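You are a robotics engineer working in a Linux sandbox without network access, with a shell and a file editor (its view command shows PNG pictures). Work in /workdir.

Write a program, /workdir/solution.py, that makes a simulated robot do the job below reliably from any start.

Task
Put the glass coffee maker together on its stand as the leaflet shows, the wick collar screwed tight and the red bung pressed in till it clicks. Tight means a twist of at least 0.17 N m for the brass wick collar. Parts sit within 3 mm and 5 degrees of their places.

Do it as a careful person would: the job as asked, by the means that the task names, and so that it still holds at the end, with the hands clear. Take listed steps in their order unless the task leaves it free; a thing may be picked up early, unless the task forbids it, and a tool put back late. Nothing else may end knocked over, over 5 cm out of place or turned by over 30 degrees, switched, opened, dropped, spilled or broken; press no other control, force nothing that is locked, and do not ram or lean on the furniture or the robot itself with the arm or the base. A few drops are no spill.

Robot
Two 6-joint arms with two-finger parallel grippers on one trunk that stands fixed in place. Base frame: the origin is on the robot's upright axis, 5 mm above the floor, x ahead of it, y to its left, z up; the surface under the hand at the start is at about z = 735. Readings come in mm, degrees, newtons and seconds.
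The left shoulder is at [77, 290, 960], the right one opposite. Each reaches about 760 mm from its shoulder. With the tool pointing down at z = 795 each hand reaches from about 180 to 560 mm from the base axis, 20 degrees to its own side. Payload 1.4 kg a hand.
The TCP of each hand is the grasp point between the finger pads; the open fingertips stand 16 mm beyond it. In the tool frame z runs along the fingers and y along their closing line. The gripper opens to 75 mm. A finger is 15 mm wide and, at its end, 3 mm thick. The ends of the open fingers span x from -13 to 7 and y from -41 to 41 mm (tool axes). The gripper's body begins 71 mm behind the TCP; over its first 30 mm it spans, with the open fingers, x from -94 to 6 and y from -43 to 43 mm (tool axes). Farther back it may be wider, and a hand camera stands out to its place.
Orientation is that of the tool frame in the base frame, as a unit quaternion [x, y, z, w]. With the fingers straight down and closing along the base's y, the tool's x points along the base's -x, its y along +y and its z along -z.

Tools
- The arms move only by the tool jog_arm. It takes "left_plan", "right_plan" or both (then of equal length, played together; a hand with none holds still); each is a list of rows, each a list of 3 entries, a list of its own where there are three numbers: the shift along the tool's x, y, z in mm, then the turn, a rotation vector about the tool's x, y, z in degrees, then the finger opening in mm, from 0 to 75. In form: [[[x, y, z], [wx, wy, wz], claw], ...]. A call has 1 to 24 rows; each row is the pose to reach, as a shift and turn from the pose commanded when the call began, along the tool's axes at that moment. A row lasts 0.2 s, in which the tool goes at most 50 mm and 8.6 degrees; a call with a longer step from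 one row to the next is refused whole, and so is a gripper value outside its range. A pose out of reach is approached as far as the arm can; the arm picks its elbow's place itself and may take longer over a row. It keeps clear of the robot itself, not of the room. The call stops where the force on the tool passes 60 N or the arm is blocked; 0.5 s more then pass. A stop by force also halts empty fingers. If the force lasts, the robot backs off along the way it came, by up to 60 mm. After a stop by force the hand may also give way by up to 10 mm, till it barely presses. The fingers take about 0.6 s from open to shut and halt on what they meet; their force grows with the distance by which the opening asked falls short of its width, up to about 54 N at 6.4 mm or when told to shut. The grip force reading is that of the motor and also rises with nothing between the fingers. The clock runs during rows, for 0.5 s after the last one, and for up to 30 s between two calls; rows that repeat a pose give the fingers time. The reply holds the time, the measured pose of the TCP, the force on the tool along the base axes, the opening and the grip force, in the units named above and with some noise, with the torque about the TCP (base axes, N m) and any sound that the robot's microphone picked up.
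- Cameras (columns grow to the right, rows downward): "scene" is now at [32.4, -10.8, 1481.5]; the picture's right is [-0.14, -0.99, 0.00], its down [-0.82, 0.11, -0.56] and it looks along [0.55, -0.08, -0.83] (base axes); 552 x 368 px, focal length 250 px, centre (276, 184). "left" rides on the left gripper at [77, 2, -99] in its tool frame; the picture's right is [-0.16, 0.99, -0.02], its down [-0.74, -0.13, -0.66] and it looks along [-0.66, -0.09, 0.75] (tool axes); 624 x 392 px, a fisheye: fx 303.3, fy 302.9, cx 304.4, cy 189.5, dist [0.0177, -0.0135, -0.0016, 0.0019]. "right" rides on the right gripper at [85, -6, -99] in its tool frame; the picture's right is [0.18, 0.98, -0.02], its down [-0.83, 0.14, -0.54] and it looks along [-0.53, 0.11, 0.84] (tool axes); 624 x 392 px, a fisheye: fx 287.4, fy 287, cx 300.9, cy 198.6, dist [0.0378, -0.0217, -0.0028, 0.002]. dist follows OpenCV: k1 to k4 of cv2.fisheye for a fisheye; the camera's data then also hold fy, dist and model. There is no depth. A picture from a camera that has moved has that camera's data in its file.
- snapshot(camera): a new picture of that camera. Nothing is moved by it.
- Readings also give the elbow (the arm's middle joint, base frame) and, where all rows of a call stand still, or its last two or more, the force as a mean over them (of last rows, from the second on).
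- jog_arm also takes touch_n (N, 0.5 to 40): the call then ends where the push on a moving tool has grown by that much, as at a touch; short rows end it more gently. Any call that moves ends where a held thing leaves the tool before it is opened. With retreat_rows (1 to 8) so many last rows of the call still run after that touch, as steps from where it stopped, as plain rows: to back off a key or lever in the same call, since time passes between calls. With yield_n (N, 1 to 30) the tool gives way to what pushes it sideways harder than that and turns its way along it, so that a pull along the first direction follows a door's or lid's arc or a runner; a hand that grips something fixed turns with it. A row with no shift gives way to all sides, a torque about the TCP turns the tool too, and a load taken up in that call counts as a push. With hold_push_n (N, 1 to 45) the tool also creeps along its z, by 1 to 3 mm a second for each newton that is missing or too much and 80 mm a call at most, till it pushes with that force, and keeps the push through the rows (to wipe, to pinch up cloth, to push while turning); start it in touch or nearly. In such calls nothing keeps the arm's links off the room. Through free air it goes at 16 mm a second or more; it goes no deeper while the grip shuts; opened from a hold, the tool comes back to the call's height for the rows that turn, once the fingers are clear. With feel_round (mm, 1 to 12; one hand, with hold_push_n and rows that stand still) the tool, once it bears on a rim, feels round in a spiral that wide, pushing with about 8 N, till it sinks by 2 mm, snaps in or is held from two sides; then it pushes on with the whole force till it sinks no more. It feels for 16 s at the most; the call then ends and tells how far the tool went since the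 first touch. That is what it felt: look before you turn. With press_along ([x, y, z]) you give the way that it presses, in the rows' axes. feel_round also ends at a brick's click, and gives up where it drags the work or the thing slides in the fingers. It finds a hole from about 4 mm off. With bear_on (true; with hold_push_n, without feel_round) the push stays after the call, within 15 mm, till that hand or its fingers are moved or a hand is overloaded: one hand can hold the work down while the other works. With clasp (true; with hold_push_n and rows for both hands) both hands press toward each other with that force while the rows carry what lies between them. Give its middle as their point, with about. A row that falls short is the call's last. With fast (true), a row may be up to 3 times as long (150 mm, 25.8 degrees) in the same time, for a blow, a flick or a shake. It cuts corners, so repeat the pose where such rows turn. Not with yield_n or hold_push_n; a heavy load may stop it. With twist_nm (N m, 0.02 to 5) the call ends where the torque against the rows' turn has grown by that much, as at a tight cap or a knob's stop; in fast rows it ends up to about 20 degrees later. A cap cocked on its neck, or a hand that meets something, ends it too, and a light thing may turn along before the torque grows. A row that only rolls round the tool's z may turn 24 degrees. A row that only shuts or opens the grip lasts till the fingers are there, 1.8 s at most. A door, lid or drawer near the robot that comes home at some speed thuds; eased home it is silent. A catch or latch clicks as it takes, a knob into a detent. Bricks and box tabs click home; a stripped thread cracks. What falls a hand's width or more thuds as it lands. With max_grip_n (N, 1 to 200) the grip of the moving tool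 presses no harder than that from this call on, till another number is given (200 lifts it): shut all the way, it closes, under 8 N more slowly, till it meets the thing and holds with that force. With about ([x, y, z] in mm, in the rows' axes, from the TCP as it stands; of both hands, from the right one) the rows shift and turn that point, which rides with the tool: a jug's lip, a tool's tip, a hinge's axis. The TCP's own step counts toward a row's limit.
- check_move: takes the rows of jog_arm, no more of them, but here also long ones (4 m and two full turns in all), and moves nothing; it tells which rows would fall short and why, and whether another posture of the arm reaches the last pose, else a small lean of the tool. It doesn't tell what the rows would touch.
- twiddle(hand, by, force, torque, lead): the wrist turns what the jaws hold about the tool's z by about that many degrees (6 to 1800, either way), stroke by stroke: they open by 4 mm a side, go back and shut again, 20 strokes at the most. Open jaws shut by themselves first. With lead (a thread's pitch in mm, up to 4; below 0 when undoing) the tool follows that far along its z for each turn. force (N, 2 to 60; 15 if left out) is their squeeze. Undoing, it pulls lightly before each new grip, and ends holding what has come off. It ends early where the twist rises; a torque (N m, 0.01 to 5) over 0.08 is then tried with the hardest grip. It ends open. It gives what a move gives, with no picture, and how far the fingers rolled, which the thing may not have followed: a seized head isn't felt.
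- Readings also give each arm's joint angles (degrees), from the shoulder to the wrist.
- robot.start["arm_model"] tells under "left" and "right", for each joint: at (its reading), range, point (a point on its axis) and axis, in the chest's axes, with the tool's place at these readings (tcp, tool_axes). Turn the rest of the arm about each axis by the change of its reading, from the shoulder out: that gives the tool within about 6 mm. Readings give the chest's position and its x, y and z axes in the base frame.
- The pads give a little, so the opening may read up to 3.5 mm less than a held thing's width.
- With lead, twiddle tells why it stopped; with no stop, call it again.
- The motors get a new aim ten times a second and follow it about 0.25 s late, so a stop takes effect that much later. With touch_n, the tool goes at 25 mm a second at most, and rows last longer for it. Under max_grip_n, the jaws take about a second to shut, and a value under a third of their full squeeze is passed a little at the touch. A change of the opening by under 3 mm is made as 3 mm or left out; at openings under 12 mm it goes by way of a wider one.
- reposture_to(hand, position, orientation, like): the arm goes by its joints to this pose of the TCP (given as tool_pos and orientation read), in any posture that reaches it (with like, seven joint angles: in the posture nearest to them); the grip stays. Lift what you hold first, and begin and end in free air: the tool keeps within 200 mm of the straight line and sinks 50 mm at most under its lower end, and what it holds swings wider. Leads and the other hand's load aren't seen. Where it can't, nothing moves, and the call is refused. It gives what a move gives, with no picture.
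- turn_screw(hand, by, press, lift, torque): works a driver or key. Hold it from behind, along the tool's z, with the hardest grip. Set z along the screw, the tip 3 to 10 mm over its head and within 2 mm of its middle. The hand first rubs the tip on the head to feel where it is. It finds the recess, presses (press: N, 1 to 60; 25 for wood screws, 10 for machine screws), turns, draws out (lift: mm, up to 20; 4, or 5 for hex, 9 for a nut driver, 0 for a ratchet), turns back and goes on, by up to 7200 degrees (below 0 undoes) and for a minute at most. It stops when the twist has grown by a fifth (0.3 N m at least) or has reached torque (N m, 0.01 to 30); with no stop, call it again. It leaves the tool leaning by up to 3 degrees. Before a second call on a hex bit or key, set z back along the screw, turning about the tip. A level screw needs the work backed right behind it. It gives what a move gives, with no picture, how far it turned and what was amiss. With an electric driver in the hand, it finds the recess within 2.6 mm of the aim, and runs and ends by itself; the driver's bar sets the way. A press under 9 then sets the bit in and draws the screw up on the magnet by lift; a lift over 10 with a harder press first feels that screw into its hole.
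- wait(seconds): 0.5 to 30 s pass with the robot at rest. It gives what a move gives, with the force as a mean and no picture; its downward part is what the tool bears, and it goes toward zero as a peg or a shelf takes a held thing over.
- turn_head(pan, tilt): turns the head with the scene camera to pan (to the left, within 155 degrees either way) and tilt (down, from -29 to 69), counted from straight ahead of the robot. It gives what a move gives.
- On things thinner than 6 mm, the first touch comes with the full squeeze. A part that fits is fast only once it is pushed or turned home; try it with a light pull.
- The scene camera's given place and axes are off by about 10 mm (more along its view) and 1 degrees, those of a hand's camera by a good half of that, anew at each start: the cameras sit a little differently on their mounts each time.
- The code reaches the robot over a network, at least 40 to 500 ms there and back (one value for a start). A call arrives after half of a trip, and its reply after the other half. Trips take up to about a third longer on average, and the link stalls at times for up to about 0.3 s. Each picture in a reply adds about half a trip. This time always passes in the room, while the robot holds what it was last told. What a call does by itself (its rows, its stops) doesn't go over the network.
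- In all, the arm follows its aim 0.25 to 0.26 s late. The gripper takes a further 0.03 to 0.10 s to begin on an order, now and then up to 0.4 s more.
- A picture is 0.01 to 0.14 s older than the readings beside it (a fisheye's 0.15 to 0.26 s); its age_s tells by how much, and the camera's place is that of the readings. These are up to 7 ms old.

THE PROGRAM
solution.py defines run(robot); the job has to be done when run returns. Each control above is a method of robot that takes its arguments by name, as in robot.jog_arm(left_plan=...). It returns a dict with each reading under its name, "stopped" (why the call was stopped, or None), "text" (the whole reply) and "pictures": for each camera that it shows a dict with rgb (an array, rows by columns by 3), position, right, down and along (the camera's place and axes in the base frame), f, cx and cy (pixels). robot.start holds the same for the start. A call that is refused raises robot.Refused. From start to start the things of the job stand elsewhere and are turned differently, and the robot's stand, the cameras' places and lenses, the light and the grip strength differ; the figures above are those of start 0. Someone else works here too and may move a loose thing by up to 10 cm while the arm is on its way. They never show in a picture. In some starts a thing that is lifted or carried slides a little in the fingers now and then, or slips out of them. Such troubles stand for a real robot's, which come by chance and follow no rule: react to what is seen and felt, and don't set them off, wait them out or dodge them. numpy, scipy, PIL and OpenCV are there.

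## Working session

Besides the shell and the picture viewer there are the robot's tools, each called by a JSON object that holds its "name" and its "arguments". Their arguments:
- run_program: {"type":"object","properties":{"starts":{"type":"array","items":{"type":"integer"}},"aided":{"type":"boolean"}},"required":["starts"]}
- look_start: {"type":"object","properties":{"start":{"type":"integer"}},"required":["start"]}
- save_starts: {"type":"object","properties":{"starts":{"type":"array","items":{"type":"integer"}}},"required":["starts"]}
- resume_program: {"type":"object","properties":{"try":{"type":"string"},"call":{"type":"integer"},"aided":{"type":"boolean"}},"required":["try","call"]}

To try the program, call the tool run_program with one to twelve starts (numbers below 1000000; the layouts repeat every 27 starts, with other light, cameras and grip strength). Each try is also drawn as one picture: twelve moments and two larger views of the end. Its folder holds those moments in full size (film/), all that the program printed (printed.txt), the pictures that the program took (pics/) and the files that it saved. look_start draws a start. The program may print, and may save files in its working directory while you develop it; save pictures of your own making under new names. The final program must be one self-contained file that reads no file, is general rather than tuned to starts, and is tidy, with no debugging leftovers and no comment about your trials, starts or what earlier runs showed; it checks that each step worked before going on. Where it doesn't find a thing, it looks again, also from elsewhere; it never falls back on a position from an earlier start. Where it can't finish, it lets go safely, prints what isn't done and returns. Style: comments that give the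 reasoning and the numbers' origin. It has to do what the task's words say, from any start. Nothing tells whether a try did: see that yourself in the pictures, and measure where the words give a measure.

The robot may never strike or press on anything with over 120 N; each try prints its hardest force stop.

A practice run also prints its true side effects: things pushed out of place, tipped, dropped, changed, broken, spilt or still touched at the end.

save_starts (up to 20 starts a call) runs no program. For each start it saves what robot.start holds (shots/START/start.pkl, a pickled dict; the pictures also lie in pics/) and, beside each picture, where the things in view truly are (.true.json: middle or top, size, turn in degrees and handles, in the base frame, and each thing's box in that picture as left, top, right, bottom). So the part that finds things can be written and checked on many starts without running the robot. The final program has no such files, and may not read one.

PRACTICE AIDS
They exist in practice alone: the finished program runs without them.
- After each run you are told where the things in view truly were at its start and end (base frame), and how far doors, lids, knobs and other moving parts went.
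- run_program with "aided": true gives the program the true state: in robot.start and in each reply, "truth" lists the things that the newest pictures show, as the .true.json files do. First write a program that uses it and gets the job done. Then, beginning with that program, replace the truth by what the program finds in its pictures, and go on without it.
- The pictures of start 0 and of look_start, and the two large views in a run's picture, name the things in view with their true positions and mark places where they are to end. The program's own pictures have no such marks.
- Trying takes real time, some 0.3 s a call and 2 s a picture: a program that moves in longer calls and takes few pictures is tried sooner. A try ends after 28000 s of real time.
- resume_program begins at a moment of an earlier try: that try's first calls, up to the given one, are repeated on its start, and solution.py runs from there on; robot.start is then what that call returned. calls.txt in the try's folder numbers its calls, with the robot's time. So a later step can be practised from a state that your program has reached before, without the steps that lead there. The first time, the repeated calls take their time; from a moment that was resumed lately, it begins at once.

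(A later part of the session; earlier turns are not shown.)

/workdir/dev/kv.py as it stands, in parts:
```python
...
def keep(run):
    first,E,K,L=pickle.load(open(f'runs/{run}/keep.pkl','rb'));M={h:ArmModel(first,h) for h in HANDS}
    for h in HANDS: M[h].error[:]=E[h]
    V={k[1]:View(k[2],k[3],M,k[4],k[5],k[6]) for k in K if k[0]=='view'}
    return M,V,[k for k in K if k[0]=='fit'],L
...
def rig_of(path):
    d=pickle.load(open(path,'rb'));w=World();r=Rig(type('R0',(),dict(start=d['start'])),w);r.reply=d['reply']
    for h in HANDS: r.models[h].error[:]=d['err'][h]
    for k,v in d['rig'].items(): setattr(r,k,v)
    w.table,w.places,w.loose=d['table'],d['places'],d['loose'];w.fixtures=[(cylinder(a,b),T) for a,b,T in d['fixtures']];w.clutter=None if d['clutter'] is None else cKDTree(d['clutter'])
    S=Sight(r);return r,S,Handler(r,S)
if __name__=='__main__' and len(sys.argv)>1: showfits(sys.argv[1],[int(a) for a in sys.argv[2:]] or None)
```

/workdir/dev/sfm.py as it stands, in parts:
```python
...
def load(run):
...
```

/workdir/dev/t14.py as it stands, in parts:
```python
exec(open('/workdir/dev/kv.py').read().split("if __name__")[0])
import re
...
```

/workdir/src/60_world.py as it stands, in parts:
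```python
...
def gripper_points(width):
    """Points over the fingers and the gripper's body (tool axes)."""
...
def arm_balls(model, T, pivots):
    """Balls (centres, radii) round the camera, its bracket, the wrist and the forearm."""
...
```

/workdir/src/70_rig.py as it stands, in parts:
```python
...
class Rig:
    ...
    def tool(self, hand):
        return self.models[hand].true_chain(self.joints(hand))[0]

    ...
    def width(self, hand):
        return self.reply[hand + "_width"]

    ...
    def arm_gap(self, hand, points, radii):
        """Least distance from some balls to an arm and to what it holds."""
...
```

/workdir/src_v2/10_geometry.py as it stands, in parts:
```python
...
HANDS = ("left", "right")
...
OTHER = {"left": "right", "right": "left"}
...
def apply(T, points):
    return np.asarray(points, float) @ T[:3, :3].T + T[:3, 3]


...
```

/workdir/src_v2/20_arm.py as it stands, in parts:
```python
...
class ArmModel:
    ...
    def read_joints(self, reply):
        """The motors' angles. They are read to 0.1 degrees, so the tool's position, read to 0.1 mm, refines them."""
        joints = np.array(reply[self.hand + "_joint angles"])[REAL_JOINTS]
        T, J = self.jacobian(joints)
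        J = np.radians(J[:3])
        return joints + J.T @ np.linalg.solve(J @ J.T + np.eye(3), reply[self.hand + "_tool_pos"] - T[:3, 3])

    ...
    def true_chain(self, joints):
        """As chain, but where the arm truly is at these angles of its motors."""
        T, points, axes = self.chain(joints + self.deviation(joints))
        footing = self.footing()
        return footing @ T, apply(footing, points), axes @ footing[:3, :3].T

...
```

{"name": "run_program", "arguments": {"starts": [0,1,2,3,4,5,6,7], "aided": true}}

```text
start 0: the program ran to its end; ended at 386 s after 204 calls; force stops 0; side effects: none; picture: runs/031_start0/film.png
truly, at the start (base frame, mm): coffee maker stand middle [521.0, -139.0, 780.0], turned -68.0 degrees; copper spirit burner middle [402.0, -326.0, 754.0], turned -110.0 degrees; glass globe middle [481.0, 211.0, 798.0], turned -94.0 degrees; glass funnel middle [585.0, -363.0, 846.0], turned -88.0 degrees; blue filter rod middle [582.0, -273.0, 801.0], turned -88.0 degrees; black funnel lid middle [390.0, 116.0, 753.0], turned -119.0 degrees; brass wick collar middle [497.0, 34.0, 746.0], turned -81.0 degrees; red rubber bung middle [396.0, 20.0, 749.0], turned -116.0 degrees
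truly, at the end (base frame, mm): coffee maker stand middle [521.0, -139.0, 780.0], turned -68.0 degrees; copper spirit burner middle [326.0, 320.0, 754.0], turned -17.0 degrees; glass globe middle [481.0, 211.0, 798.0], turned -94.0 degrees; glass funnel middle [585.0, -363.0, 846.0], turned -88.0 degrees; blue filter rod middle [582.0, -273.0, 801.0], turned -88.0 degrees; black funnel lid middle [390.0, 116.0, 753.0], turned -119.0 degrees; brass wick collar middle [497.0, 34.0, 746.0], turned -81.0 degrees; red rubber bung middle [396.0, 20.0, 749.0], turned -116.0 degrees
Screwing the wick collar tight: the left arm did not get through
Screwing the wick collar tight: the left arm did not get through
Screwing the wick collar tight: the left arm did not get through
Screwing the wick collar tight: the left arm did not get through
Screwing the wick collar tight: the left arm did not get through

start 1: the program ran to its end; ended at 1081 s after 591 calls; force stops 0; side effects: none; picture: runs/031_start1/film.png
truly, at the start (base frame, mm): coffee maker stand middle [501.0, -148.0, 783.0], turned -115.0 degrees; copper spirit burner middle [388.0, 40.0, 757.0], turned -111.0 degrees; glass globe middle [562.0, 204.0, 800.0], turned -55.0 degrees; glass funnel middle [561.0, -427.0, 849.0], turned -97.0 degrees; blue filter rod middle [571.0, -337.0, 804.0], turned -97.0 degrees; black funnel lid middle [360.0, -328.0, 755.0], turned -87.0 degrees; brass wick collar middle [464.0, 143.0, 749.0], turned -80.0 degrees; red rubber bung middle [602.0, -64.0, 751.0], turned -120.0 degrees
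truly, at the end (base frame, mm): coffee maker stand middle [501.0, -148.0, 783.0], turned -115.0 degrees; copper spirit burner middle [511.0, -153.0, 771.0], turned 49.0 degrees; glass globe middle [513.0, -153.0, 876.0], turned -90.0 degrees; glass funnel middle [513.0, -153.0, 947.0], turned -63.0 degrees; blue filter rod middle [513.0, -153.0, 987.0], turned -78.0 degrees; black funnel lid middle [515.0, -153.0, 1054.0], turned -93.0 degrees; brass wick collar middle [511.0, -153.0, 793.0], turned 115.0 degrees; red rubber bung middle [513.0, -153.0, 938.0], turned -132.0 degrees

start 2: the program ran to its end; ended at 434 s after 283 calls; force stops 0; side effects: none; picture: runs/031_start2/film.png
truly, at the start (base frame, mm): coffee maker stand middle [530.0, -102.0, 778.0], turned -57.0 degrees; copper spirit burner middle [343.0, 43.0, 752.0], turned -69.0 degrees; glass globe middle [620.0, 128.0, 795.0], turned -130.0 degrees; glass funnel middle [497.0, -387.0, 844.0], turned -97.0 degrees; blue filter rod middle [508.0, -298.0, 799.0], turned -97.0 degrees; black funnel lid middle [401.0, -305.0, 750.0], turned -112.0 degrees; brass wick collar middle [402.0, 63.0, 744.0], turned -136.0 degrees; red rubber bung middle [438.0, 100.0, 746.0], turned -95.0 degrees
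truly, at the end (base frame, mm): coffee maker stand middle [530.0, -102.0, 778.0], turned -57.0 degrees; copper spirit burner middle [300.0, -23.0, 752.0], turned -68.0 degrees; glass globe middle [620.0, 128.0, 795.0], turned -130.0 degrees; glass funnel middle [497.0, -387.0, 844.0], turned -97.0 degrees; blue filter rod middle [508.0, -298.0, 799.0], turned -97.0 degrees; black funnel lid middle [401.0, -305.0, 750.0], turned -112.0 degrees; brass wick collar middle [396.0, -17.0, 744.0], turned 154.0 degrees; red rubber bung middle [438.0, 100.0, 746.0], turned -95.0 degrees
Screwing the wick collar tight: the burner was moved
Screwing the wick collar tight: the right arm did not get through
Screwing the wick collar tight: the right arm did not get through
Screwing the wick collar tight: the right arm did not get through
Screwing the wick collar tight: the right arm did not get through

start 3: the program ran to its end; ended at 302 s after 184 calls; force stops 0; side effects: none; picture: runs/031_start3/film.png
truly, at the start (base frame, mm): coffee maker stand middle [489.0, 18.0, 785.0], turned -107.0 degrees; copper spirit burner middle [321.0, 94.0, 759.0], turned -100.0 degrees; glass globe middle [563.0, 266.0, 802.0], turned -130.0 degrees; glass funnel middle [552.0, -293.0, 851.0], turned -85.0 degrees; blue filter rod middle [545.0, -203.0, 806.0], turned -85.0 degrees; black funnel lid middle [328.0, -240.0, 757.0], turned -125.0 degrees; brass wick collar middle [506.0, 160.0, 751.0], turned -77.0 degrees; red rubber bung middle [426.0, 219.0, 753.0], turned -104.0 degrees; leaflet middle [773.0, 162.0, 872.0], turned -83.0 degrees
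truly, at the end (base frame, mm): coffee maker stand middle [422.0, -27.0, 785.0], turned -108.0 degrees; copper spirit burner middle [325.0, 202.0, 759.0], turned -82.0 degrees; glass globe middle [563.0, 266.0, 802.0], turned -130.0 degrees; glass funnel middle [552.0, -293.0, 851.0], turned -85.0 degrees; blue filter rod middle [545.0, -203.0, 806.0], turned -85.0 degrees; black funnel lid middle [328.0, -240.0, 757.0], turned -125.0 degrees; brass wick collar middle [320.0, 19.0, 751.0], turned -86.0 degrees; red rubber bung middle [426.0, 219.0, 753.0], turned -104.0 degrees
Screwing the wick collar tight: the right arm did not get through
Screwing the wick collar tight: the right arm did not get through
Screwing the wick collar tight: the left arm did not get through
Screwing the wick collar tight: the left arm did not get through
Screwing the wick collar tight: the left arm did not get through
clear: the left arm did not get through
clear: the left arm did not get through
clear: the left arm did not get through
clear: the left arm did not get through
clear: the left arm did not get through

start 4: the program ran to its end; ended at 1410 s after 686 calls; force stops 0; side effects: none; picture: runs/031_start4/film.png
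truly, at the start (base frame, mm): coffee maker stand middle [480.0, -8.0, 780.0], turned -58.0 degrees; copper spirit burner middle [454.0, 107.0, 754.0], turned -67.0 degrees; glass globe middle [517.0, 309.0, 798.0], turned -75.0 degrees; glass funnel middle [562.0, -292.0, 846.0], turned -88.0 degrees; blue filter rod middle [560.0, -202.0, 801.0], turned -88.0 degrees; black funnel lid middle [452.0, -258.0, 753.0], turned -101.0 degrees; brass wick collar middle [358.0, 131.0, 746.0], turned -67.0 degrees; red rubber bung middle [529.0, 179.0, 749.0], turned -65.0 degrees
truly, at the end (base frame, mm): coffee maker stand middle [480.0, -8.0, 780.0], turned -58.0 degrees; copper spirit burner middle [489.0, -4.0, 768.0], turned 137.0 degrees; glass globe middle [491.0, -1.0, 874.0], turned -111.0 degrees; glass funnel middle [492.0, -1.0, 944.0], turned -59.0 degrees; blue filter rod middle [492.0, -1.0, 984.0], turned -59.0 degrees; black funnel lid middle [492.0, 0.0, 1051.0], turned -72.0 degrees; brass wick collar middle [489.0, -4.0, 790.0], turned 126.0 degrees; red rubber bung middle [491.0, -1.0, 935.0], turned -84.0 degrees
Screwing the wick collar tight: the burner was moved

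start 5: the program ran to its end; ended at 1006 s after 586 calls; force stops 0; side effects: balloon funnel is still touched; picture: runs/031_start5/film.png
truly, at the start (base frame, mm): coffee maker stand middle [481.0, -97.0, 777.0], turned -100.0 degrees; copper spirit burner middle [474.0, 51.0, 751.0], turned -88.0 degrees; glass globe middle [563.0, 192.0, 795.0], turned -85.0 degrees; glass funnel middle [538.0, -348.0, 843.0], turned -92.0 degrees; blue filter rod middle [541.0, -258.0, 798.0], turned -92.0 degrees; black funnel lid middle [352.0, -208.0, 750.0], turned -114.0 degrees; brass wick collar middle [395.0, 153.0, 743.0], turned -114.0 degrees; red rubber bung middle [463.0, 165.0, 746.0], turned -101.0 degrees
truly, at the end (base frame, mm): coffee maker stand middle [481.0, -97.0, 777.0], turned -100.0 degrees; copper spirit burner middle [493.0, -99.0, 765.0], turned -156.0 degrees; glass globe middle [493.0, -98.0, 871.0], turned -116.0 degrees; glass funnel middle [484.0, -104.0, 1050.0], turned -62.0 degrees; blue filter rod middle [541.0, -258.0, 798.0], turned -92.0 degrees; black funnel lid middle [352.0, -208.0, 750.0], turned -114.0 degrees; brass wick collar middle [493.0, -99.0, 787.0], turned 140.0 degrees; red rubber bung middle [493.0, -98.0, 932.0], turned -126.0 degrees
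Putting the funnel through the bung: the funnel sticks in the bung
Putting the funnel through the bung: cannot see the funnel over the bung
Putting the funnel through the bung: cannot see the funnel over the bung
Putting the funnel through the bung: the funnel sticks in the bung
Putting the funnel through the bung: cannot see the funnel over the bung
clear: no room to put the funnel down
clear: no room to put the funnel down
clear: no room to put the funnel down
clear: no room to put the funnel down
clear: no room to put the funnel down

start 6: the program ran to its end; ended at 1074 s after 606 calls; force stops 0; side effects: none; picture: runs/031_start6/film.png
truly, at the start (base frame, mm): coffee maker stand middle [513.0, 2.0, 782.0], turned -93.0 degrees; copper spirit burner middle [404.0, 106.0, 756.0], turned -99.0 degrees; glass globe middle [461.0, 268.0, 799.0], turned -86.0 degrees; glass funnel middle [565.0, -294.0, 848.0], turned -88.0 degrees; blue filter rod middle [561.0, -204.0, 803.0], turned -88.0 degrees; black funnel lid middle [381.0, -173.0, 754.0], turned -54.0 degrees; brass wick collar middle [311.0, 214.0, 748.0], turned -80.0 degrees; red rubber bung middle [503.0, 153.0, 750.0], turned -93.0 degrees; leaflet middle [728.0, 216.0, 870.0], turned -83.0 degrees
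truly, at the end (base frame, mm): coffee maker stand middle [514.0, 2.0, 782.0], turned -93.0 degrees; copper spirit burner middle [523.0, 2.0, 770.0], turned 175.0 degrees; glass globe middle [526.0, 1.0, 875.0], turned -114.0 degrees; glass funnel middle [526.0, 2.0, 946.0], turned -55.0 degrees; blue filter rod middle [526.0, 2.0, 986.0], turned -68.0 degrees; black funnel lid middle [526.0, 2.0, 1052.0], turned -30.0 degrees; brass wick collar middle [523.0, 2.0, 792.0], turned -175.0 degrees; red rubber bung middle [526.0, 1.0, 936.0], turned -107.0 degrees

start 7: the program ran to its end; ended at 1200 s after 693 calls; force stops 0; side effects: none; picture: runs/031_start7/film.png
truly, at the start (base frame, mm): coffee maker stand middle [498.0, -82.0, 792.0], turned -59.0 degrees; copper spirit burner middle [416.0, 115.0, 766.0], turned -83.0 degrees; glass globe middle [513.0, 250.0, 810.0], turned -100.0 degrees; glass funnel middle [538.0, -354.0, 858.0], turned -93.0 degrees; blue filter rod middle [543.0, -264.0, 813.0], turned -93.0 degrees; black funnel lid middle [423.0, -255.0, 765.0], turned -85.0 degrees; brass wick collar middle [517.0, 70.0, 758.0], turned -120.0 degrees; red rubber bung middle [362.0, 202.0, 761.0], turned -90.0 degrees
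truly, at the end (base frame, mm): coffee maker stand middle [498.0, -82.0, 792.0], turned -59.0 degrees; copper spirit burner middle [507.0, -77.0, 780.0], turned 152.0 degrees; glass globe middle [509.0, -75.0, 886.0], turned -134.0 degrees; glass funnel middle [508.0, -75.0, 957.0], turned -54.0 degrees; blue filter rod middle [508.0, -75.0, 996.0], turned -84.0 degrees; black funnel lid middle [509.0, -75.0, 1063.0], turned -66.0 degrees; brass wick collar middle [507.0, -77.0, 803.0], turned 114.0 degrees; red rubber bung middle [509.0, -75.0, 947.0], turned -121.0 degrees
Putting the funnel through the bung: the funnel sticks in the bung
```

```bash
cd /workdir; for s in 0 2 3; do echo "=== $s"; grep -B6 -m1 "TROUBLE.*get through" runs/031_start$s/dbg.txt | cut -c1-420;  grep "   ! " runs/031_start$s/dbg.txt | cut -c1-300 | head -8; done
```

```text
=== 0
     fit bung     [92, 94] d [ 0.2  0.3 -0.1] rot [-0.  0.  0.] share 0.36 n 22
94 188s >watch left
     fit bung     [] d [0. 0. 0.] rot [0. 0. 0.] share 0.00 n 0
94 188s >search bung
95 191s >watch left 4 (5, 15, 25) (200, 260)
   ! 117 {'left hand out of reach, approached as far as the arm can': 'row 12 (row 12: the arm would meet the other arm; short by 14.0 mm and 2.0 degrees)'}
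TROUBLE 117 Trouble('the left arm did not get through') travel < visit < tour < search < check < review < put < workplace < start_collar < screw_collar
   ! 117 {'left hand out of reach, approached as far as the arm can': 'row 12 (row 12: the arm would meet the other arm; short by 14.0 mm and 2.0 degrees)'}
   ! 185 {'left hand out of reach, approached as far as the arm can': "row 6 (row 6: the arm would meet the robot's body; short by 11.0 mm and 0.0 degrees)"}
   ! 186 {'left hand out of reach, approached as far as the arm can': "row 1 (row 1: the arm would meet the robot's body; short by 6.0 mm and 0.0 degrees)"}
   ! 187 {'left hand out of reach, approached as far as the arm can': "row 1 (row 1: the arm would meet the robot's body; short by 6.0 mm and 0.0 degrees)"}
   ! 188 {'left hand out of reach, approached as far as the arm can': "row 1 (row 1: the arm would meet the robot's body; short by 6.0 mm and 0.0 degrees)"}
=== 2
     fit collar   [143] d [-0.   0.   0.1] rot [-0.   0.5 -0. ] share 0.86 n 122
     fit collar   [143] d [ 0.1  0.  -0.3] rot [-0.1  1.5 -0. ] share 0.89 n 125
   grip True [294.5 -25.8 793.5] lean 0.2 | true [300.0, -23.0] foot 791.0 tilt 0
143 218s >enter left -54.24329603805724
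144 220s >watch right
   ! 148 {'right hand out of reach, approached as far as the arm can': 'row 3 (row 3: the arm would meet the other arm; short by 13.0 mm and 5.0 degrees)'}
TROUBLE 148 Trouble('the right arm did not get through') travel < visit < watch < enter < insert < start_collar < screw_collar
   ! 148 {'right hand out of reach, approached as far as the arm can': 'row 3 (row 3: the arm would meet the other arm; short by 13.0 mm and 5.0 degrees)'}
   ! 187 {'right hand out of reach, approached as far as the arm can': 'row 3 (row 3: the arm would meet the other arm; short by 11.0 mm and 5.0 degrees)'}
   ! 226 {'right hand out of reach, approached as far as the arm can': 'row 3 (row 3: the arm would meet the other arm; short by 10.0 mm and 4.0 degrees)'}
   ! 267 {'right hand out of reach, approached as far as the arm can': 'row 3 (row 3: the arm would meet the other arm; short by 9.0 mm and 4.0 degrees)'}
=== 3
     fit collar   [94] d [ 0.1  0.1 -0.1] rot [-0.   0.5  0. ] share 0.94 n 114
     fit collar   [94] d [ 0.3  0.1 -0.6] rot [0.  1.4 0. ] share 0.95 n 118
   grip True [324.1  90.6 795.5] lean 0.3 | true [320.0, 94.0] foot 800.0 tilt 1
94 149s >enter left -37.867195687915576
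95 150s >watch right
   ! 99 {'right hand out of reach, approached as far as the arm can': "row 16 (row 16: the arm would meet the robot's body; short by 6.0 mm and 3.0 degrees)"}
TROUBLE 99 Trouble('the right arm did not get through') travel < visit < watch < enter < insert < start_collar < screw_collar
   ! 99 {'right hand out of reach, approached as far as the arm can': "row 16 (row 16: the arm would meet the robot's body; short by 6.0 mm and 3.0 degrees)"}
   ! 110 {'right hand out of reach, approached as far as the arm can': "row 17 (row 17: the arm would meet the robot's body; short by 7.0 mm and 3.0 degrees)"}
```

```bash
cd /workdir && cat > dev/t15.py <<'E'
exec(open('/workdir/dev/kv.py').read().split("if __name__")[0])
for run in sys.argv[1:]:
    first,E,K,L=pickle.load(open(f'runs/{run}/keep.pkl','rb'));r,S,H=rig_of(f'runs/{run}/state_step0.pkl');last=None
    for i,(n,k,rep) in enumerate(L):
        for key,v in rep.items():
            if 'out of reach' in key:
                h=key.split()[0];r.reply=rep
                for x in HANDS: r.motors[x]=r.models[x].read_joints(rep)
                if last is not None and np.abs(last-r.motors[h]).max()<3: continue
                last=r.motors[h];T,piv,_=r.models[h].true_chain(last);c,rad=arm_balls(r.models[h],T,piv);P=apply(T,gripper_points(round(r.width(h))))
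                print(run,i+1,h,v[v.index('meet')+5:],'q',last.round(),'other',r.motors[OTHER[h]].round(),'\n    tcp',T[:3,3].round(),'cam',c[0].round(),'wrist',piv[3].round(),'otcp',r.tool(OTHER[h])[:3,3].round(),'gap %.0f %.0f'%(r.arm_gap(OTHER[h],c,rad),r.arm_gap(OTHER[h],P,0)),'trunk %.0f %.0f'%((np.hypot(*c[:,:2].T)-rad).min(),np.hypot(*P[:,:2].T).min()))
E
python3 dev/t15.py 031_start0 031_start2 031_start3; grep -c "out of reach" runs/031*/dbg.txt; ls -la runs/031_start4/keep.pkl
```

```text
031_start0 117 left the other arm; short by 14.0 mm and 2.0 degrees) q [ 26.  -3.  88.  76. 108.  41.] other [ 57.  44.  88.  13.  72. -16.] 
    tcp [ 339.  190. 1063.] cam [ 219.  144. 1125.] wrist [ 284.  189. 1301.] otcp [321. 173. 812.] gap 80 47 trunk 246 332
031_start0 185 left the robot's body; short by 11.0 mm and 0.0 degrees) q [ -5.  -4. 156.   3.  89.  -1.] other [-43. -13. 106.  74.  67. -51.] 
    tcp [292. 314. 794.] cam [166. 301. 861.] wrist [ 233.  310. 1031.] otcp [ 250. -448. 1020.] gap 475 624 trunk 256 364
031_start2 148 right the other arm; short by 13.0 mm and 5.0 degrees) q [  6.   2. 132.  48.  43. -87.] other [54. 46. 81. 51. 90. -2.] 
    tcp [ 279. -188.  875.] cam [ 294. -330.  880.] wrist [ 299. -276. 1096.] otcp [295. -26. 804.] gap 102 44 trunk 261 280
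031_start3 99 right the robot's body; short by 6.0 mm and 3.0 degrees) q [ 56. -14. 163. -31.  88.  -4.] other [ 37.  34. 102.  46.  91.   2.] 
    tcp [246. -31. 884.] cam [ 178. -164.  853.] wrist [ 134. -191. 1031.] otcp [327.  93. 800.] gap 162 81 trunk 181 165
031_start3 110 right the robot's body; short by 7.0 mm and 3.0 degrees) q [ 56.  -3. 163. -45.  88.  -2.] other [ 37.  34. 102.  46.  91.   3.] 
    tcp [253. -14. 868.] cam [ 184. -145.  831.] wrist [ 140. -181. 1007.] otcp [327.  93. 798.] gap 151 65 trunk 180 168
runs/031_start0/dbg.txt:5
runs/031_start1/dbg.txt:0
runs/031_start2/dbg.txt:4
runs/031_start3/dbg.txt:2
runs/031_start4/dbg.txt:0
runs/031_start5/dbg.txt:0
runs/031_start6/dbg.txt:0
runs/031_start7/dbg.txt:0
-rw-r--r-- 1 agent agent 115229876 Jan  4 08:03 runs/031_start4/keep.pkl
```

View /workdir/runs/031_start0/film.png

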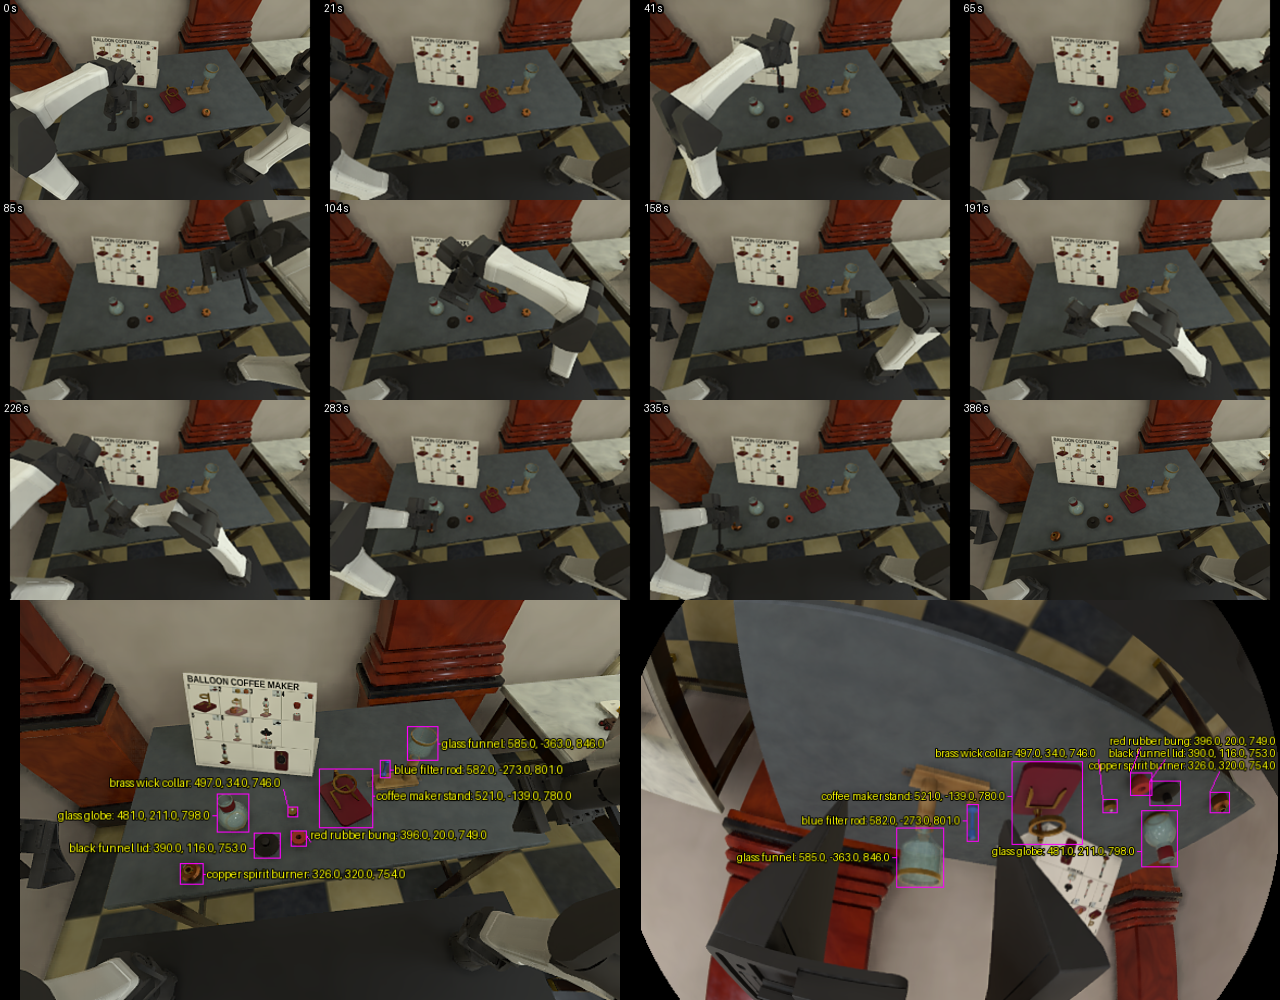

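```bash
cd /workdir && grep -v "   fit \|truth \|>measure_grip\|>bring\|>insert\|>fetch\|>assemble" runs/031_start1/dbg.txt | cut -c1-170
```

```text
== mark step0 call 72
   time 93.6
{'bung': [599.1, -59.6, 732.6], 'stand': [509.6, -149.0, 733.1], 'collar': [460.2, 147.1, 732.8], 'lid': [357.6, -324.0, 732.7], 'burner': [384.4, 44.0, 732.7], 'funnel':
72 94s >start_collar
72 94s >workplace burner
72 94s >pick collar Plan(score=33.0, hand='left', pitch=0)
74 130s >review left [460.2 147.1 732.8] {'globe'}
78 132s >check globe right
78 132s >close_on left collar -35.93736527516104
   closed False 51.8 | true [468.0, 194.0] foot 738.0 tilt 0
85 140s >check collar left
85 140s >watch left
92 157s >search collar
92 157s >watch left 4 (5, 15, 25) (200, 260)
105 180s >pick collar Plan(score=18.721381771256205, hand='left', pitch=0)
107 187s >review left [463.4 197.3 732.3] {'globe'}
111 190s >check globe right
111 190s >close_on left collar -74.31388183057383
   closed True 28.8 | true [467.0, 194.0] foot 738.0 tilt 0
   grip True [461.8 198.2 767. ] lean 0.5 | true [466.0, 194.0] foot 772.0 tilt 1
124 204s >check burner right
   grip True [384.5  43.  792.8] lean 1.0 | true [388.0, 38.0] foot 797.0 tilt 1
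128 213s >enter left -38.248942552084
129 215s >watch right
136 230s >line_up left -38.248942552084 3.0
   ease in collar [-0.5  0.6  1.1] | true [387.0, 41.0] foot 773.0 tilt 1
151 253s >review left [383.9  44.8 767.9] {'globe'}
155 256s >check globe right
155 256s >run_down left 1150.0
162 276s >close_on left lamp 67.55864977289576
   closed True 28.8 | true [383.0, 43.0] foot 738.0 tilt 0 rel -40.0 | true [383.0, 43.0] foot 772.0 tilt 0
174 305s >close_on left lamp 67.10297440301173
   closed True 29.1 | true [382.0, 42.0] foot 738.0 tilt 0 rel 108.0 | true [382.0, 42.0] foot 771.0 tilt 0
186 335s >close_on left lamp 66.98895988839786
   closed True 28.5 | true [378.0, 41.0] foot 738.0 tilt 0 rel -103.0 | true [378.0, 41.0] foot 770.0 tilt 0
198 364s >close_on left lamp 66.65414389238545
   closed True 29.1 | true [374.0, 43.0] foot 738.0 tilt 0 rel 43.0 | true [374.0, 43.0] foot 770.0 tilt 0
210 394s >close_on left lamp 66.44674646149834
   closed True 28.8 | true [372.0, 42.0] foot 738.0 tilt 0 rel -168.0 | true [372.0, 42.0] foot 769.0 tilt 0
221 420s >close_on left lamp -39.72696486382721
   closed True 29.1 | true [371.0, 42.0] foot 738.0 tilt 0 rel 77.0 | true [371.0, 42.0] foot 768.0 tilt 0
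224 423s >lift_lamp
   grip True [366.8  46.8 760.6] lean 0.3 | true [370.0, 43.0] foot 766.0 tilt 0
233 441s >take_body right 56.58096597189455
240 450s >wrench left 66.58096597189456 -3.4190340281054503
     w yaw 63.7 M 0.17 -0.14 lag6 -1.3 rel 75.0
     w yaw 62.4 M 0.32 -0.27 lag6 -1.4 rel 74.0
   twist 0.203
     w yaw 60.8 M 0.16 -0.17 lag6 -1.4 rel 72.0
     w yaw 59.4 M 0.2 -0.25 lag6 -1.5 rel 71.0
     w yaw 58.1 M 0.28 -0.19 lag6 -1.8 rel 70.0
   twist 0.232
     w yaw 56.7 M 0.19 -0.23 lag6 -1.8 rel 68.0
     w yaw 54.9 M 0.22 -0.21 lag6 -1.5 rel 67.0
     w yaw 54.4 M 0.32 -0.23 lag6 -2.5 rel 66.0
   twist 0.323
     w yaw 55.5 M -0.16 0.01 lag6 0.9 rel 67.0
== mark step1 call 263
   time 476.2
263 476s >slide_lamp
263 476s >place_lamp
263 476s >stopover lamp [ 462.4 -127.1  752.1] <function Handler.fetch.<locals>.<lambda> at 0x7fefce10efc0>
263 476s >put left [350.  -60.  732.8]
   grip True [349.9 -62.  794.1] lean 0.8 | true [353.0, -65.0] foot 799.0 tilt 0
268 492s >review left [350.  -60.  732.8] {'globe', 'bung', 'lid'}
268 492s >set_down left [350.  -60.  738.8] -111.16217098424585
270 497s >release left
275 502s >check lamp left
276 508s >pick lamp Plan(score=24.400093283257398, hand='right', pitch=50)
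278 515s >review right [349.  -59.8 733.3] {'globe'}
278 515s >close_on right lamp 39.70634903111979
   closed True 29.1 | true [352.0, -64.0] foot 738.0 tilt 0 rel 66.0 | true [352.0, -64.0] foot 768.0 tilt 0
   grip True [346.3 -61.9 761.9] lean 1.5 | true [347.0, -68.0] foot 766.0 tilt 1
   grip True [ 417.9 -120.9  786.1] lean 0.5 | true [418.0, -125.0] foot 791.0 tilt 0
294 534s >check stand left
294 534s >set_down right [ 463.2 -126.9  752.4] -6.77448803002024
297 541s >release right
304 562s >review left [ 410.7 -102.2  746.4] {'globe'}
311 577s >is_home lamp left
   home True | true [511.0, -153.0] foot 752.0 tilt 0
== mark step2 call 313
   time 578.1
315 586s >pick globe Plan(score=34.0, hand='left', pitch=50)
317 592s >review left [558.1 208.8 732.8] set()
317 592s >close_on left globe -10.394307698596586
   closed True 41.3 | true [562.0, 203.0] foot 738.0 tilt 0
   grip True [545.5 210.6 757.1] lean 2.6 | true [552.0, 204.0] foot 759.0 tilt 2
   grip True [ 505.8 -144.4  835.5] lean 1.2 | true [509.0, -152.0] foot 840.0 tilt 0
332 616s >enter left -44.91578136963449
333 618s >watch right
340 632s >line_up left -44.91578136963449 3.0
   ease in globe [-0.5 -0.4  1. ] | true [513.0, -154.0] foot 816.0 tilt 0
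354 655s >release left
357 660s >is_home globe left
359 662s >watch right
365 675s >watch left
   home True | true [512.0, -153.0] foot 814.0 tilt 0
== mark step3 call 372
   time 684.0
374 693s >pick bung Plan(score=23.071124671567873, hand='left', pitch=50)
376 701s >review left [599.1 -59.6 732.6] {'globe'}
376 701s >close_on left bung -33.716722939076234
   closed True 40.3 | true [603.0, -63.0] foot 738.0 tilt 0
   grip True [598.5 -54.4 764.4] lean 1.7 | true [601.0, -61.0] foot 769.0 tilt 1
   grip True [ 509.8 -147.2  956.3] lean 0.5 | true [512.0, -152.0] foot 960.0 tilt 1
393 729s >enter left -44.91578136963449
394 732s >watch right
401 746s >line_up left -44.91578136963449 3.0
   ease in bung [ 0.6 -0.1 -0.8] | true [512.0, -154.0] foot 931.0 tilt 1
419 777s >release left
== mark step4 call 422
   time 781.6
422 782s >press_bung
     p 0 [ 511.9 -147.7  964.3] [5.6, 2.3, 2.3] [] | true [513.0, -154.0] foot 925.0 tilt 0
     p 0 [ 512.4 -148.9  963.2] [6.9, 2.1, 3.1] [] | true [513.0, -154.0] foot 925.0 tilt 0
     p -5.0 [ 511.3 -148.7  961.9] [1.6, -0.4, 4.1] [] | true [513.0, -154.0] foot 925.0 tilt 0
     p -9.0 [ 511.3 -149.   961.5] [7.6, 3.3, 10.1] [] | true [513.0, -154.0] foot 925.0 tilt 0
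     p -13.0 [ 511.1 -149.1  960.7] [5.9, 2.3, 12.4] [] | true [513.0, -154.0] foot 925.0 tilt 0
     p -17.0 [ 510.3 -149.   959.8] [0.4, 0.8, 15.2] [] | true [513.0, -154.0] foot 925.0 tilt 0
     p -21.0 [ 510.  -149.4  958.9] [-2.8, -0.7, 15.8] [] | true [513.0, -154.0] foot 925.0 tilt 0
     p -25.0 [ 508.7 -149.4  957.2] [-4.3, -1.6, 20.1] [] | true [513.0, -154.0] foot 925.0 tilt 0
     p -29.0 [ 507.7 -150.   954.5] [-2.6, -1.3, 24.4] [] | true [513.0, -154.0] foot 925.0 tilt 0
     p -33.0 [ 507.2 -150.   950.1] [-2.1, -0.8, 25.3] [] | true [512.0, -154.0] foot 925.0 tilt 0
     p -37.0 [ 507.2 -149.8  949.6] [1.3, -0.2, 31.0] [] | true [512.0, -154.0] foot 925.0 tilt 0
   ! 440 {'heard': 'snap'}
     p -41.0 [ 506.8 -149.4  947.9] [0.6, -0.4, 34.6] [] | true [512.0, -154.0] foot 924.0 tilt 0
     p 0 [ 513.2 -148.8  963.5] [-8.8, -3.5, -5.0] [] | true [513.0, -154.0] foot 924.0 tilt 0
     p 0 [ 512.  -149.3  974.4] [-1.6, -0.6, -0.2] [] | true [513.0, -154.0] foot 924.0 tilt 0
     p 0 [ 512.2 -149.7  988.8] [10.1, 3.6, 4.2] [] | true [513.0, -154.0] foot 924.0 tilt 0
     p 0 [ 512.9 -148.9  990.2] [-3.6, -2.3, -2.9] [] | true [513.0, -154.0] foot 924.0 tilt 0
444 818s >is_home bung right
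   home True | true [513.0, -154.0] foot 924.0 tilt 0
== mark step5 call 446
   time 819.3
447 823s >pick funnel Plan(score=34.0, hand='right', pitch=70)
449 828s >review right [ 560.4 -422.   747.7] {'globe'}
449 828s >close_on right funnel -13.724563823399182
   closed True 72.3 | true [561.0, -427.0] foot 753.0 tilt 0
   grip True [ 556.9 -422.4  854.7] lean 0.1 | true [556.0, -426.0] foot 857.0 tilt 0
   grip True [ 506.1 -148.9  965.2] lean 0.8 | true [509.0, -155.0] foot 969.0 tilt 0
465 856s >enter right 18.66279539811042
466 858s >watch left
473 872s >line_up right 18.66279539811042 3.0
   ease in funnel [0.6 0.3 1.4] | true [512.0, -153.0] foot 942.0 tilt 1
488 901s >release right
491 906s >is_home funnel right
493 907s >watch left
   home True | true [513.0, -153.0] foot 851.0 tilt 0
== mark step6 call 499
   time 919.2
501 929s >pick rod Plan(score=34.0, hand='right', pitch=44)
503 936s >review right [ 569.  -333.   749.8] {'globe'}
503 936s >close_on right rod -3.7300118785514385
   closed True 13.1 | true [572.0, -338.0] foot 755.0 tilt 0
   grip True [ 568.1 -332.   796.3] lean 0.4 | true [571.0, -337.0] foot 801.0 tilt 0
   grip True [ 508.9 -148.4 1059. ] lean 21.7 | true [495.0, -157.0] foot 1061.0 tilt 22
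518 958s >enter right 18.66279539811042
519 961s >watch left
525 973s >line_up right 18.66279539811042 3.0
   ease in rod [ 0.4 -0.7  0.8] | true [499.0, -158.0] foot 1033.0 tilt 18
538 998s >release right
541 1002s >is_home rod right
   home True | true [513.0, -154.0] foot 938.0 tilt 1
== mark step7 call 543
   time 1003.5
544 1007s >pick lid Plan(score=32.0, hand='right', pitch=44)
546 1012s >review right [ 357.6 -324.   732.7] {'globe'}
546 1012s >close_on right lid 25.349293302601524
   closed True 21.1 | true [360.0, -329.0] foot 738.0 tilt 0
   grip True [ 358.6 -322.2  766.3] lean 0.6 | true [358.0, -327.0] foot 771.0 tilt 1
   grip True [ 509.  -150.1 1055.8] lean 6.9 | true [508.0, -156.0] foot 1055.0 tilt 7
561 1035s >enter right 18.66279539811042
562 1037s >watch left
568 1048s >line_up right 18.66279539811042 3.0
   ease in lid [0.1 0.1 0.5] | true [514.0, -154.0] foot 1036.0 tilt 0
585 1072s >release right
588 1076s >is_home lid right
   home True | true [515.0, -153.0] foot 1036.0 tilt 0
== mark step8 call 590
   time 1077.4
```

```bash
cd /workdir && for s in 4 5 6 7; do echo "== $s"; grep "rel \|twist" runs/031_start$s/dbg.txt | sed 's/closed True//; s/| true//; s/foot.*tilt . rel/rel/' | cut -c1-60 | paste -sd';' | tr -s ' '; done; for s in 1 4 5 6 7; do echo "== $s"; grep -A9 "is_home globe\|is_home lamp" runs/031_start$s/dbg.txt | grep "fit [^^]\|home " | cut -c1-130; done
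```

```text
== 4
 28.8 [384.0, 221.0] rel -118.0 | true [384.0, 221.0] fo; 28.4 [383.0, 221.0] rel 30.0 | true [383.0, 221.0] foot; 28.8 [382.0, 221.0] rel 179.0 | true [382.0, 221.0] foo; 28.8 [382.0, 220.0] rel -33.0 | true [382.0, 220.0] foo; 28.8 [381.0, 220.0] rel 115.0 | true [381.0, 220.0] foo; 28.8 [378.0, 221.0] rel -3.0 | true [378.0, 221.0] foot; w yaw 63.8 M 0.18 -0.17 lag6 -1.5 rel -6.0; w yaw 62.5 M 0.17 -0.18 lag6 -1.6 rel -8.0; w yaw 60.9 M 0.25 -0.18 lag6 -1.5 rel -9.0; w yaw 59.6 M 0.25 -0.15 lag6 -1.7 rel -11.0; w yaw 58.1 M 0.24 -0.22 lag6 -1.6 rel -12.0; w yaw 57.7 M 0.33 -0.3 lag6 -2.7 rel -11.0; twist 0.375; w yaw 58.8 M -0.2 0.09 lag6 0.9 rel -12.0; 28.8 [348.0, -60.0] rel -11.0 | true [348.0, -60.0] foo
== 5
 28.9 [344.0, 242.0] rel -169.0 | true [344.0, 242.0] fo; 28.9 [343.0, 242.0] rel -21.0 | true [343.0, 242.0] foo; 28.9 [342.0, 242.0] rel 127.0 | true [342.0, 242.0] foo; 29.1 [342.0, 242.0] rel -85.0 | true [342.0, 242.0] foo; 28.5 [340.0, 243.0] rel 64.0 | true [340.0, 243.0] foot; 28.9 [336.0, 243.0] rel -50.0 | true [336.0, 243.0] foo; w yaw 63.8 M 0.23 -0.12 lag6 -1.3 rel -53.0; w yaw 62.7 M 0.24 -0.18 lag6 -1.7 rel -54.0; w yaw 61.3 M 0.29 -0.19 lag6 -1.9 rel -55.0; twist 0.182; w yaw 59.6 M 0.24 -0.21 lag6 -1.6 rel -57.0; w yaw 58.1 M 0.25 -0.27 lag6 -1.5 rel -59.0; w yaw 56.6 M 0.31 -0.16 lag6 -1.7 rel -60.0; twist 0.220; w yaw 55.2 M 0.19 -0.29 lag6 -1.8 rel -61.0; w yaw 54.0 M 0.3 -0.3 lag6 -2.0 rel -63.0; twist 0.253; w yaw 52.4 M 0.25 -0.16 lag6 -2.0 rel -64.0; w yaw 52.2 M 0.5 -0.38 lag6 -3.2 rel -63.0; twist 0.432; w yaw 53.4 M -0.1 0.06 lag6 0.9 rel -63.0; 29.1 [405.0, 60.0] rel -64.0 | true [405.0, 60.0] foot 
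== 6
 28.7 [402.0, 108.0] rel -97.0 | true [402.0, 108.0] foo; 28.7 [400.0, 109.0] rel 52.0 | true [400.0, 109.0] foot; 28.7 [395.0, 109.0] rel -161.0 | true [395.0, 109.0] fo; 28.6 [391.0, 110.0] rel -12.0 | true [391.0, 110.0] foo; 28.6 [387.0, 109.0] rel 135.0 | true [387.0, 109.0] foo; 28.7 [386.0, 110.0] rel 26.0 | true [386.0, 110.0] foot; w yaw 63.7 M 0.3 -0.18 lag6 -1.2 rel 24.0; twist 0.195; w yaw 62.7 M 0.23 -0.18 lag6 -1.6 rel 22.0; w yaw 61.0 M 0.26 -0.24 lag6 -1.4 rel 21.0; w yaw 59.4 M 0.32 -0.26 lag6 -1.4 rel 19.0; twist 0.222; w yaw 58.3 M 0.26 -0.22 lag6 -1.7 rel 19.0; w yaw 57.1 M 0.29 -0.31 lag6 -2.0 rel 18.0; twist 0.260; w yaw 55.6 M 0.35 -0.3 lag6 -1.9 rel 17.0; twist 0.290; w yaw 54.2 M 0.28 -0.27 lag6 -2.0 rel 15.0; twist 0.288; w yaw 52.4 M 0.36 -0.3 lag6 -1.7 rel 14.0; twist 0.300; w yaw 51.3 M 0.27 -0.24 lag6 -2.1 rel 13.0; w yaw 49.8 M 0.37 -0.27 lag6 -2.2 rel 11.0; twist 0.303; w yaw 48.2 M 0.34 -0.25 lag6 -2.0 rel 9.0; twist 0.285; w yaw 47.6 M 0.5 -0.31 lag6 -2.9 rel 9.0; twist 0.397; w yaw 48.7 M -0.17 0.07 lag6 1.1 rel 10.0; 28.7 [399.0, 119.0] rel 10.0 | true [399.0, 119.0] foot
== 7
 28.7 [412.0, 116.0] rel -143.0 | true [412.0, 116.0] fo; 28.6 [409.0, 116.0] rel 5.0 | true [409.0, 116.0] foot ; 28.3 [407.0, 115.0] rel 152.0 | true [407.0, 115.0] foo; 28.5 [403.0, 115.0] rel -59.0 | true [402.0, 115.0] foo; 28.4 [399.0, 117.0] rel 88.0 | true [399.0, 117.0] foot; 28.8 [395.0, 116.0] rel -22.0 | true [395.0, 116.0] foo; w yaw 63.8 M 0.25 -0.23 lag6 -1.5 rel -24.0; w yaw 62.6 M 0.2 -0.2 lag6 -1.8 rel -25.0; w yaw 61.2 M 0.19 -0.2 lag6 -1.9 rel -27.0; w yaw 60.0 M 0.26 -0.23 lag6 -2.2 rel -28.0; w yaw 58.6 M 0.25 -0.31 lag6 -2.3 rel -29.0; w yaw 57.2 M 0.27 -0.3 lag6 -2.3 rel -31.0; w yaw 55.9 M 0.33 -0.32 lag6 -2.5 rel -32.0; twist 0.305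; w yaw 54.4 M 0.34 -0.36 lag6 -2.5 rel -33.0; twist 0.288; w yaw 52.5 M 0.3 -0.26 lag6 -2.1 rel -35.0; twist 0.275; w yaw 51.3 M 0.31 -0.34 lag6 -2.3 rel -36.0; twist 0.288; w yaw 50.2 M 0.4 -0.33 lag6 -2.6 rel -37.0; twist 0.348; w yaw 51.3 M -0.12 0.01 lag6 0.7 rel -38.0; 28.6 [325.0, -45.0] rel -38.0 | true [325.0, -45.0] foo
== 1
311 577s >is_home lamp left
     fit lamp     [313] d [ 1.1  0.5 -0.3] rot [-0.1 -0.8  0. ] share 0.75 n 244
   home True | true [511.0, -153.0] foot 752.0 tilt 0
357 660s >is_home globe left
== 4
344 694s >is_home lamp right
     fit lamp     [346] d [ 0.1 -0.3 -0.3] rot [ 0.7 -1.1  0. ] share 0.70 n 268
   home True | true [489.0, -4.0] foot 749.0 tilt 0
388 789s >is_home globe left
     fit globe    [393, 396] d [-0.   0.8  0.3] rot [ 0.5  0.1 -0. ] share 0.62 n 528
   home True | true [491.0, -1.0] foot 811.0 tilt 0
== 5
330 555s >is_home lamp left
     fit lamp     [332] d [ 2.4 -0.  -0.1] rot [-0.2  1.2  0. ] share 0.74 n 212
     fit lamp     [332, 335, 338] d [ 0.5 -0.9  0.5] rot [-0.6  0.6  0. ] share 0.67 n 562
   home True | true [493.0, -99.0] foot 746.0 tilt 0
384 656s >is_home globe left
     fit globe    [389, 392] d [ 0.9 -1.4 -0.3] rot [-0.9  0.2  0. ] share 0.48 n 546
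   home True | true [493.0, -98.0] foot 808.0 tilt 0
== 6
320 554s >is_home lamp left
     fit lamp     [322] d [-0.6  0.5 -0.1] rot [ 0.9 -0.7 -0. ] share 0.72 n 229
   home True | true [523.0, 2.0] foot 751.0 tilt 0
369 639s >is_home globe left
     fit globe    [371] d [ 0.3 -0.3 -4.1] rot [-1.5 -1.1  0. ] share 0.51 n 397
     fit globe    [371, 374, 377] d [ 1.6 -0.5  0.6] rot [ 0.1 -1.   0. ] share 0.48 n 990
   home True | true [526.0, 1.0] foot 813.0 tilt 0
== 7
323 566s >is_home lamp right
     fit lamp     [325] d [-0.2 -0.2 -0.1] rot [-0.1 -0.5  0. ] share 0.74 n 198
   home True | true [507.0, -78.0] foot 761.0 tilt 0
391 675s >is_home globe left
     fit globe    [399] d [-0.8 -0.9 -2.8] rot [-0.7 -0.6  0. ] share 0.78 n 232
```

```bash
cd /workdir && awk '/>assemble funnel/{f=1} f' runs/031_start5/dbg.txt | grep -v "truth \(stand\|burner\|rod\|lid\|collar\|leaf\|globe\)\|>measure\|fit ^" | head -52 | cut -c1-170; echo; awk '/>assemble funnel/{f=1} f' runs/031_start7/dbg.txt | grep  "ease in\|TROUBLE\|truth funnel\|home " | head -5 | cut -c1-170
```

```text
470 798s >assemble funnel
470 798s >fetch funnel [ 495.7 -100.2  837.2]
471 802s >pick funnel Plan(score=34.0, hand='right', pitch=70)
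473 807s >review right [ 542.3 -348.2  738.7] {'globe'}
473 807s >close_on right funnel -5.690305515105766
     fit funnel   [475] d [ 3.1 -0.8  0.9] rot [-0.1  0.  -0. ] share 0.68 n 302
     fit funnel   [480] d [ 1.5 -1.8  0.7] rot [-0.4 -0.8  0. ] share 0.69 n 374
   closed True 72.8 | true [539.0, -349.0] foot 747.0 tilt 0
     fit funnel   [486] d [-0.1  0.  -0.1] rot [-0.1 -0.4  0.4] share 0.64 n 461
     fit funnel   [486] d [-0.3  0.   0. ] rot [-0.1 -0.6  0.4] share 0.64 n 460
   grip True [ 541.6 -348.1  851.2] lean 0.3 | true [534.0, -348.0] foot 857.0 tilt 1
486 826s >insert right
486 826s >bring right [ 495.7 -100.2  837.2]
     fit funnel   [489] d [ 0.2  0.1 -0.1] rot [-0.1  0.3  0.2] share 0.59 n 461
     fit funnel   [489] d [-1.5  0.   0.7] rot [-0.  -0.7  0.1] share 0.57 n 470
   grip True [494.2 -99.6 956.4] lean 0.7 | true [487.0, -102.0] foot 962.0 tilt 1
489 833s >enter right 24.634659843517625
490 835s >watch left
496 848s >line_up right 24.634659843517625 3.0
     fit funnel   [493, 496] d [-5.6 -1.6  2.7] rot [-1.1  0.3 -0. ] share 0.37 n 392
     fit funnel   [501] d [-0.4  0.4  0.8] rot [-0.4  0.1 -0. ] share 0.40 n 211
   ease in funnel [ 0.4 -0.7  0.9] | true [494.0, -101.0] foot 933.0 tilt 1
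TROUBLE 512 Trouble('the funnel sticks in the bung') insert < assemble < <lambda>
      truth funnel  [492.0, -100.0, 1055.0] yaw -62.0 tilt 1 [958.0, 1152.0]
      truth bung  [493.0, -98.0, 932.0] yaw -126.0 tilt 0 [918.0, 945.0]
== mark trouble1 call 512
   time 878.9
512 879s >recover the funnel sticks in the bung
512 879s >assemble funnel
512 879s >fetch funnel [ 495.7 -100.2  837.2]
512 879s >insert right
512 879s >bring right [ 495.7 -100.2  837.2]
     fit funnel   [515] d [-0.3 -0.4 -0.1] rot [-0.  -0.3  0. ] share 0.24 n 374
     fit funnel   [515] d [ 0.9 -1.2  5.6] rot [-0.  -5.3 -0.1] share 0.41 n 452
   grip True [513.3 -94.  954.1] lean 5.3 | true [493.0, -100.0] foot 959.0 tilt 1
515 881s >enter right 24.634659843517625
516 883s >watch left
522 895s >line_up right 24.634659843517625 3.0
     fit funnel   [519, 522] d [ 0.3 -4.1  1.6] rot [-0.1  0.1 -0. ] share 0.23 n 400
TROUBLE 524 Trouble('cannot see the funnel over the bung') line_up < enter < insert < assemble < <lambda>
      truth funnel  [484.0, -104.0, 1051.0] yaw -62.0 tilt 5 [951.0, 1150.0]
      truth bung  [493.0, -98.0, 932.0] yaw -126.0 tilt 0 [918.0, 945.0]
== mark trouble2 call 524
   time 896.0
524 896s >recover cannot see the funnel over the bung
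524 896s >assemble funnel
524 896s >fetch funnel [ 495.7 -100.2  837.2]
524 896s >insert right
524 896s >bring right [ 495.7 -100.2  837.2]
     fit funnel   [528] d [ 0.1 -0.7  0.4] rot [-0.2  1.1  0.4] share 0.51 n 463
     fit funnel   [528] d [ 0.5 -0.7  0.3] rot [-0.2  2.4  0.6] share 0.51 n 463
   grip True [ 493.7 -100.7  956.2] lean 1.2 | true [484.0, -104.0] foot 959.0 tilt 6

   ease in funnel [6.8 2.8 7.9] | true [511.0, -74.0] foot 958.0 tilt 2
   ease in funnel [ 6.1  2.8 11.8] | true [512.0, -74.0] foot 958.0 tilt 3
   ease in funnel [ 1.4 -2.1  0.4] | true [509.0, -76.0] foot 947.0 tilt 1
TROUBLE 552 Trouble('the funnel sticks in the bung') insert < assemble < <lambda>
      truth funnel  [509.0, -76.0, 1070.0] yaw -61.0 tilt 2 [973.0, 1168.0]
```

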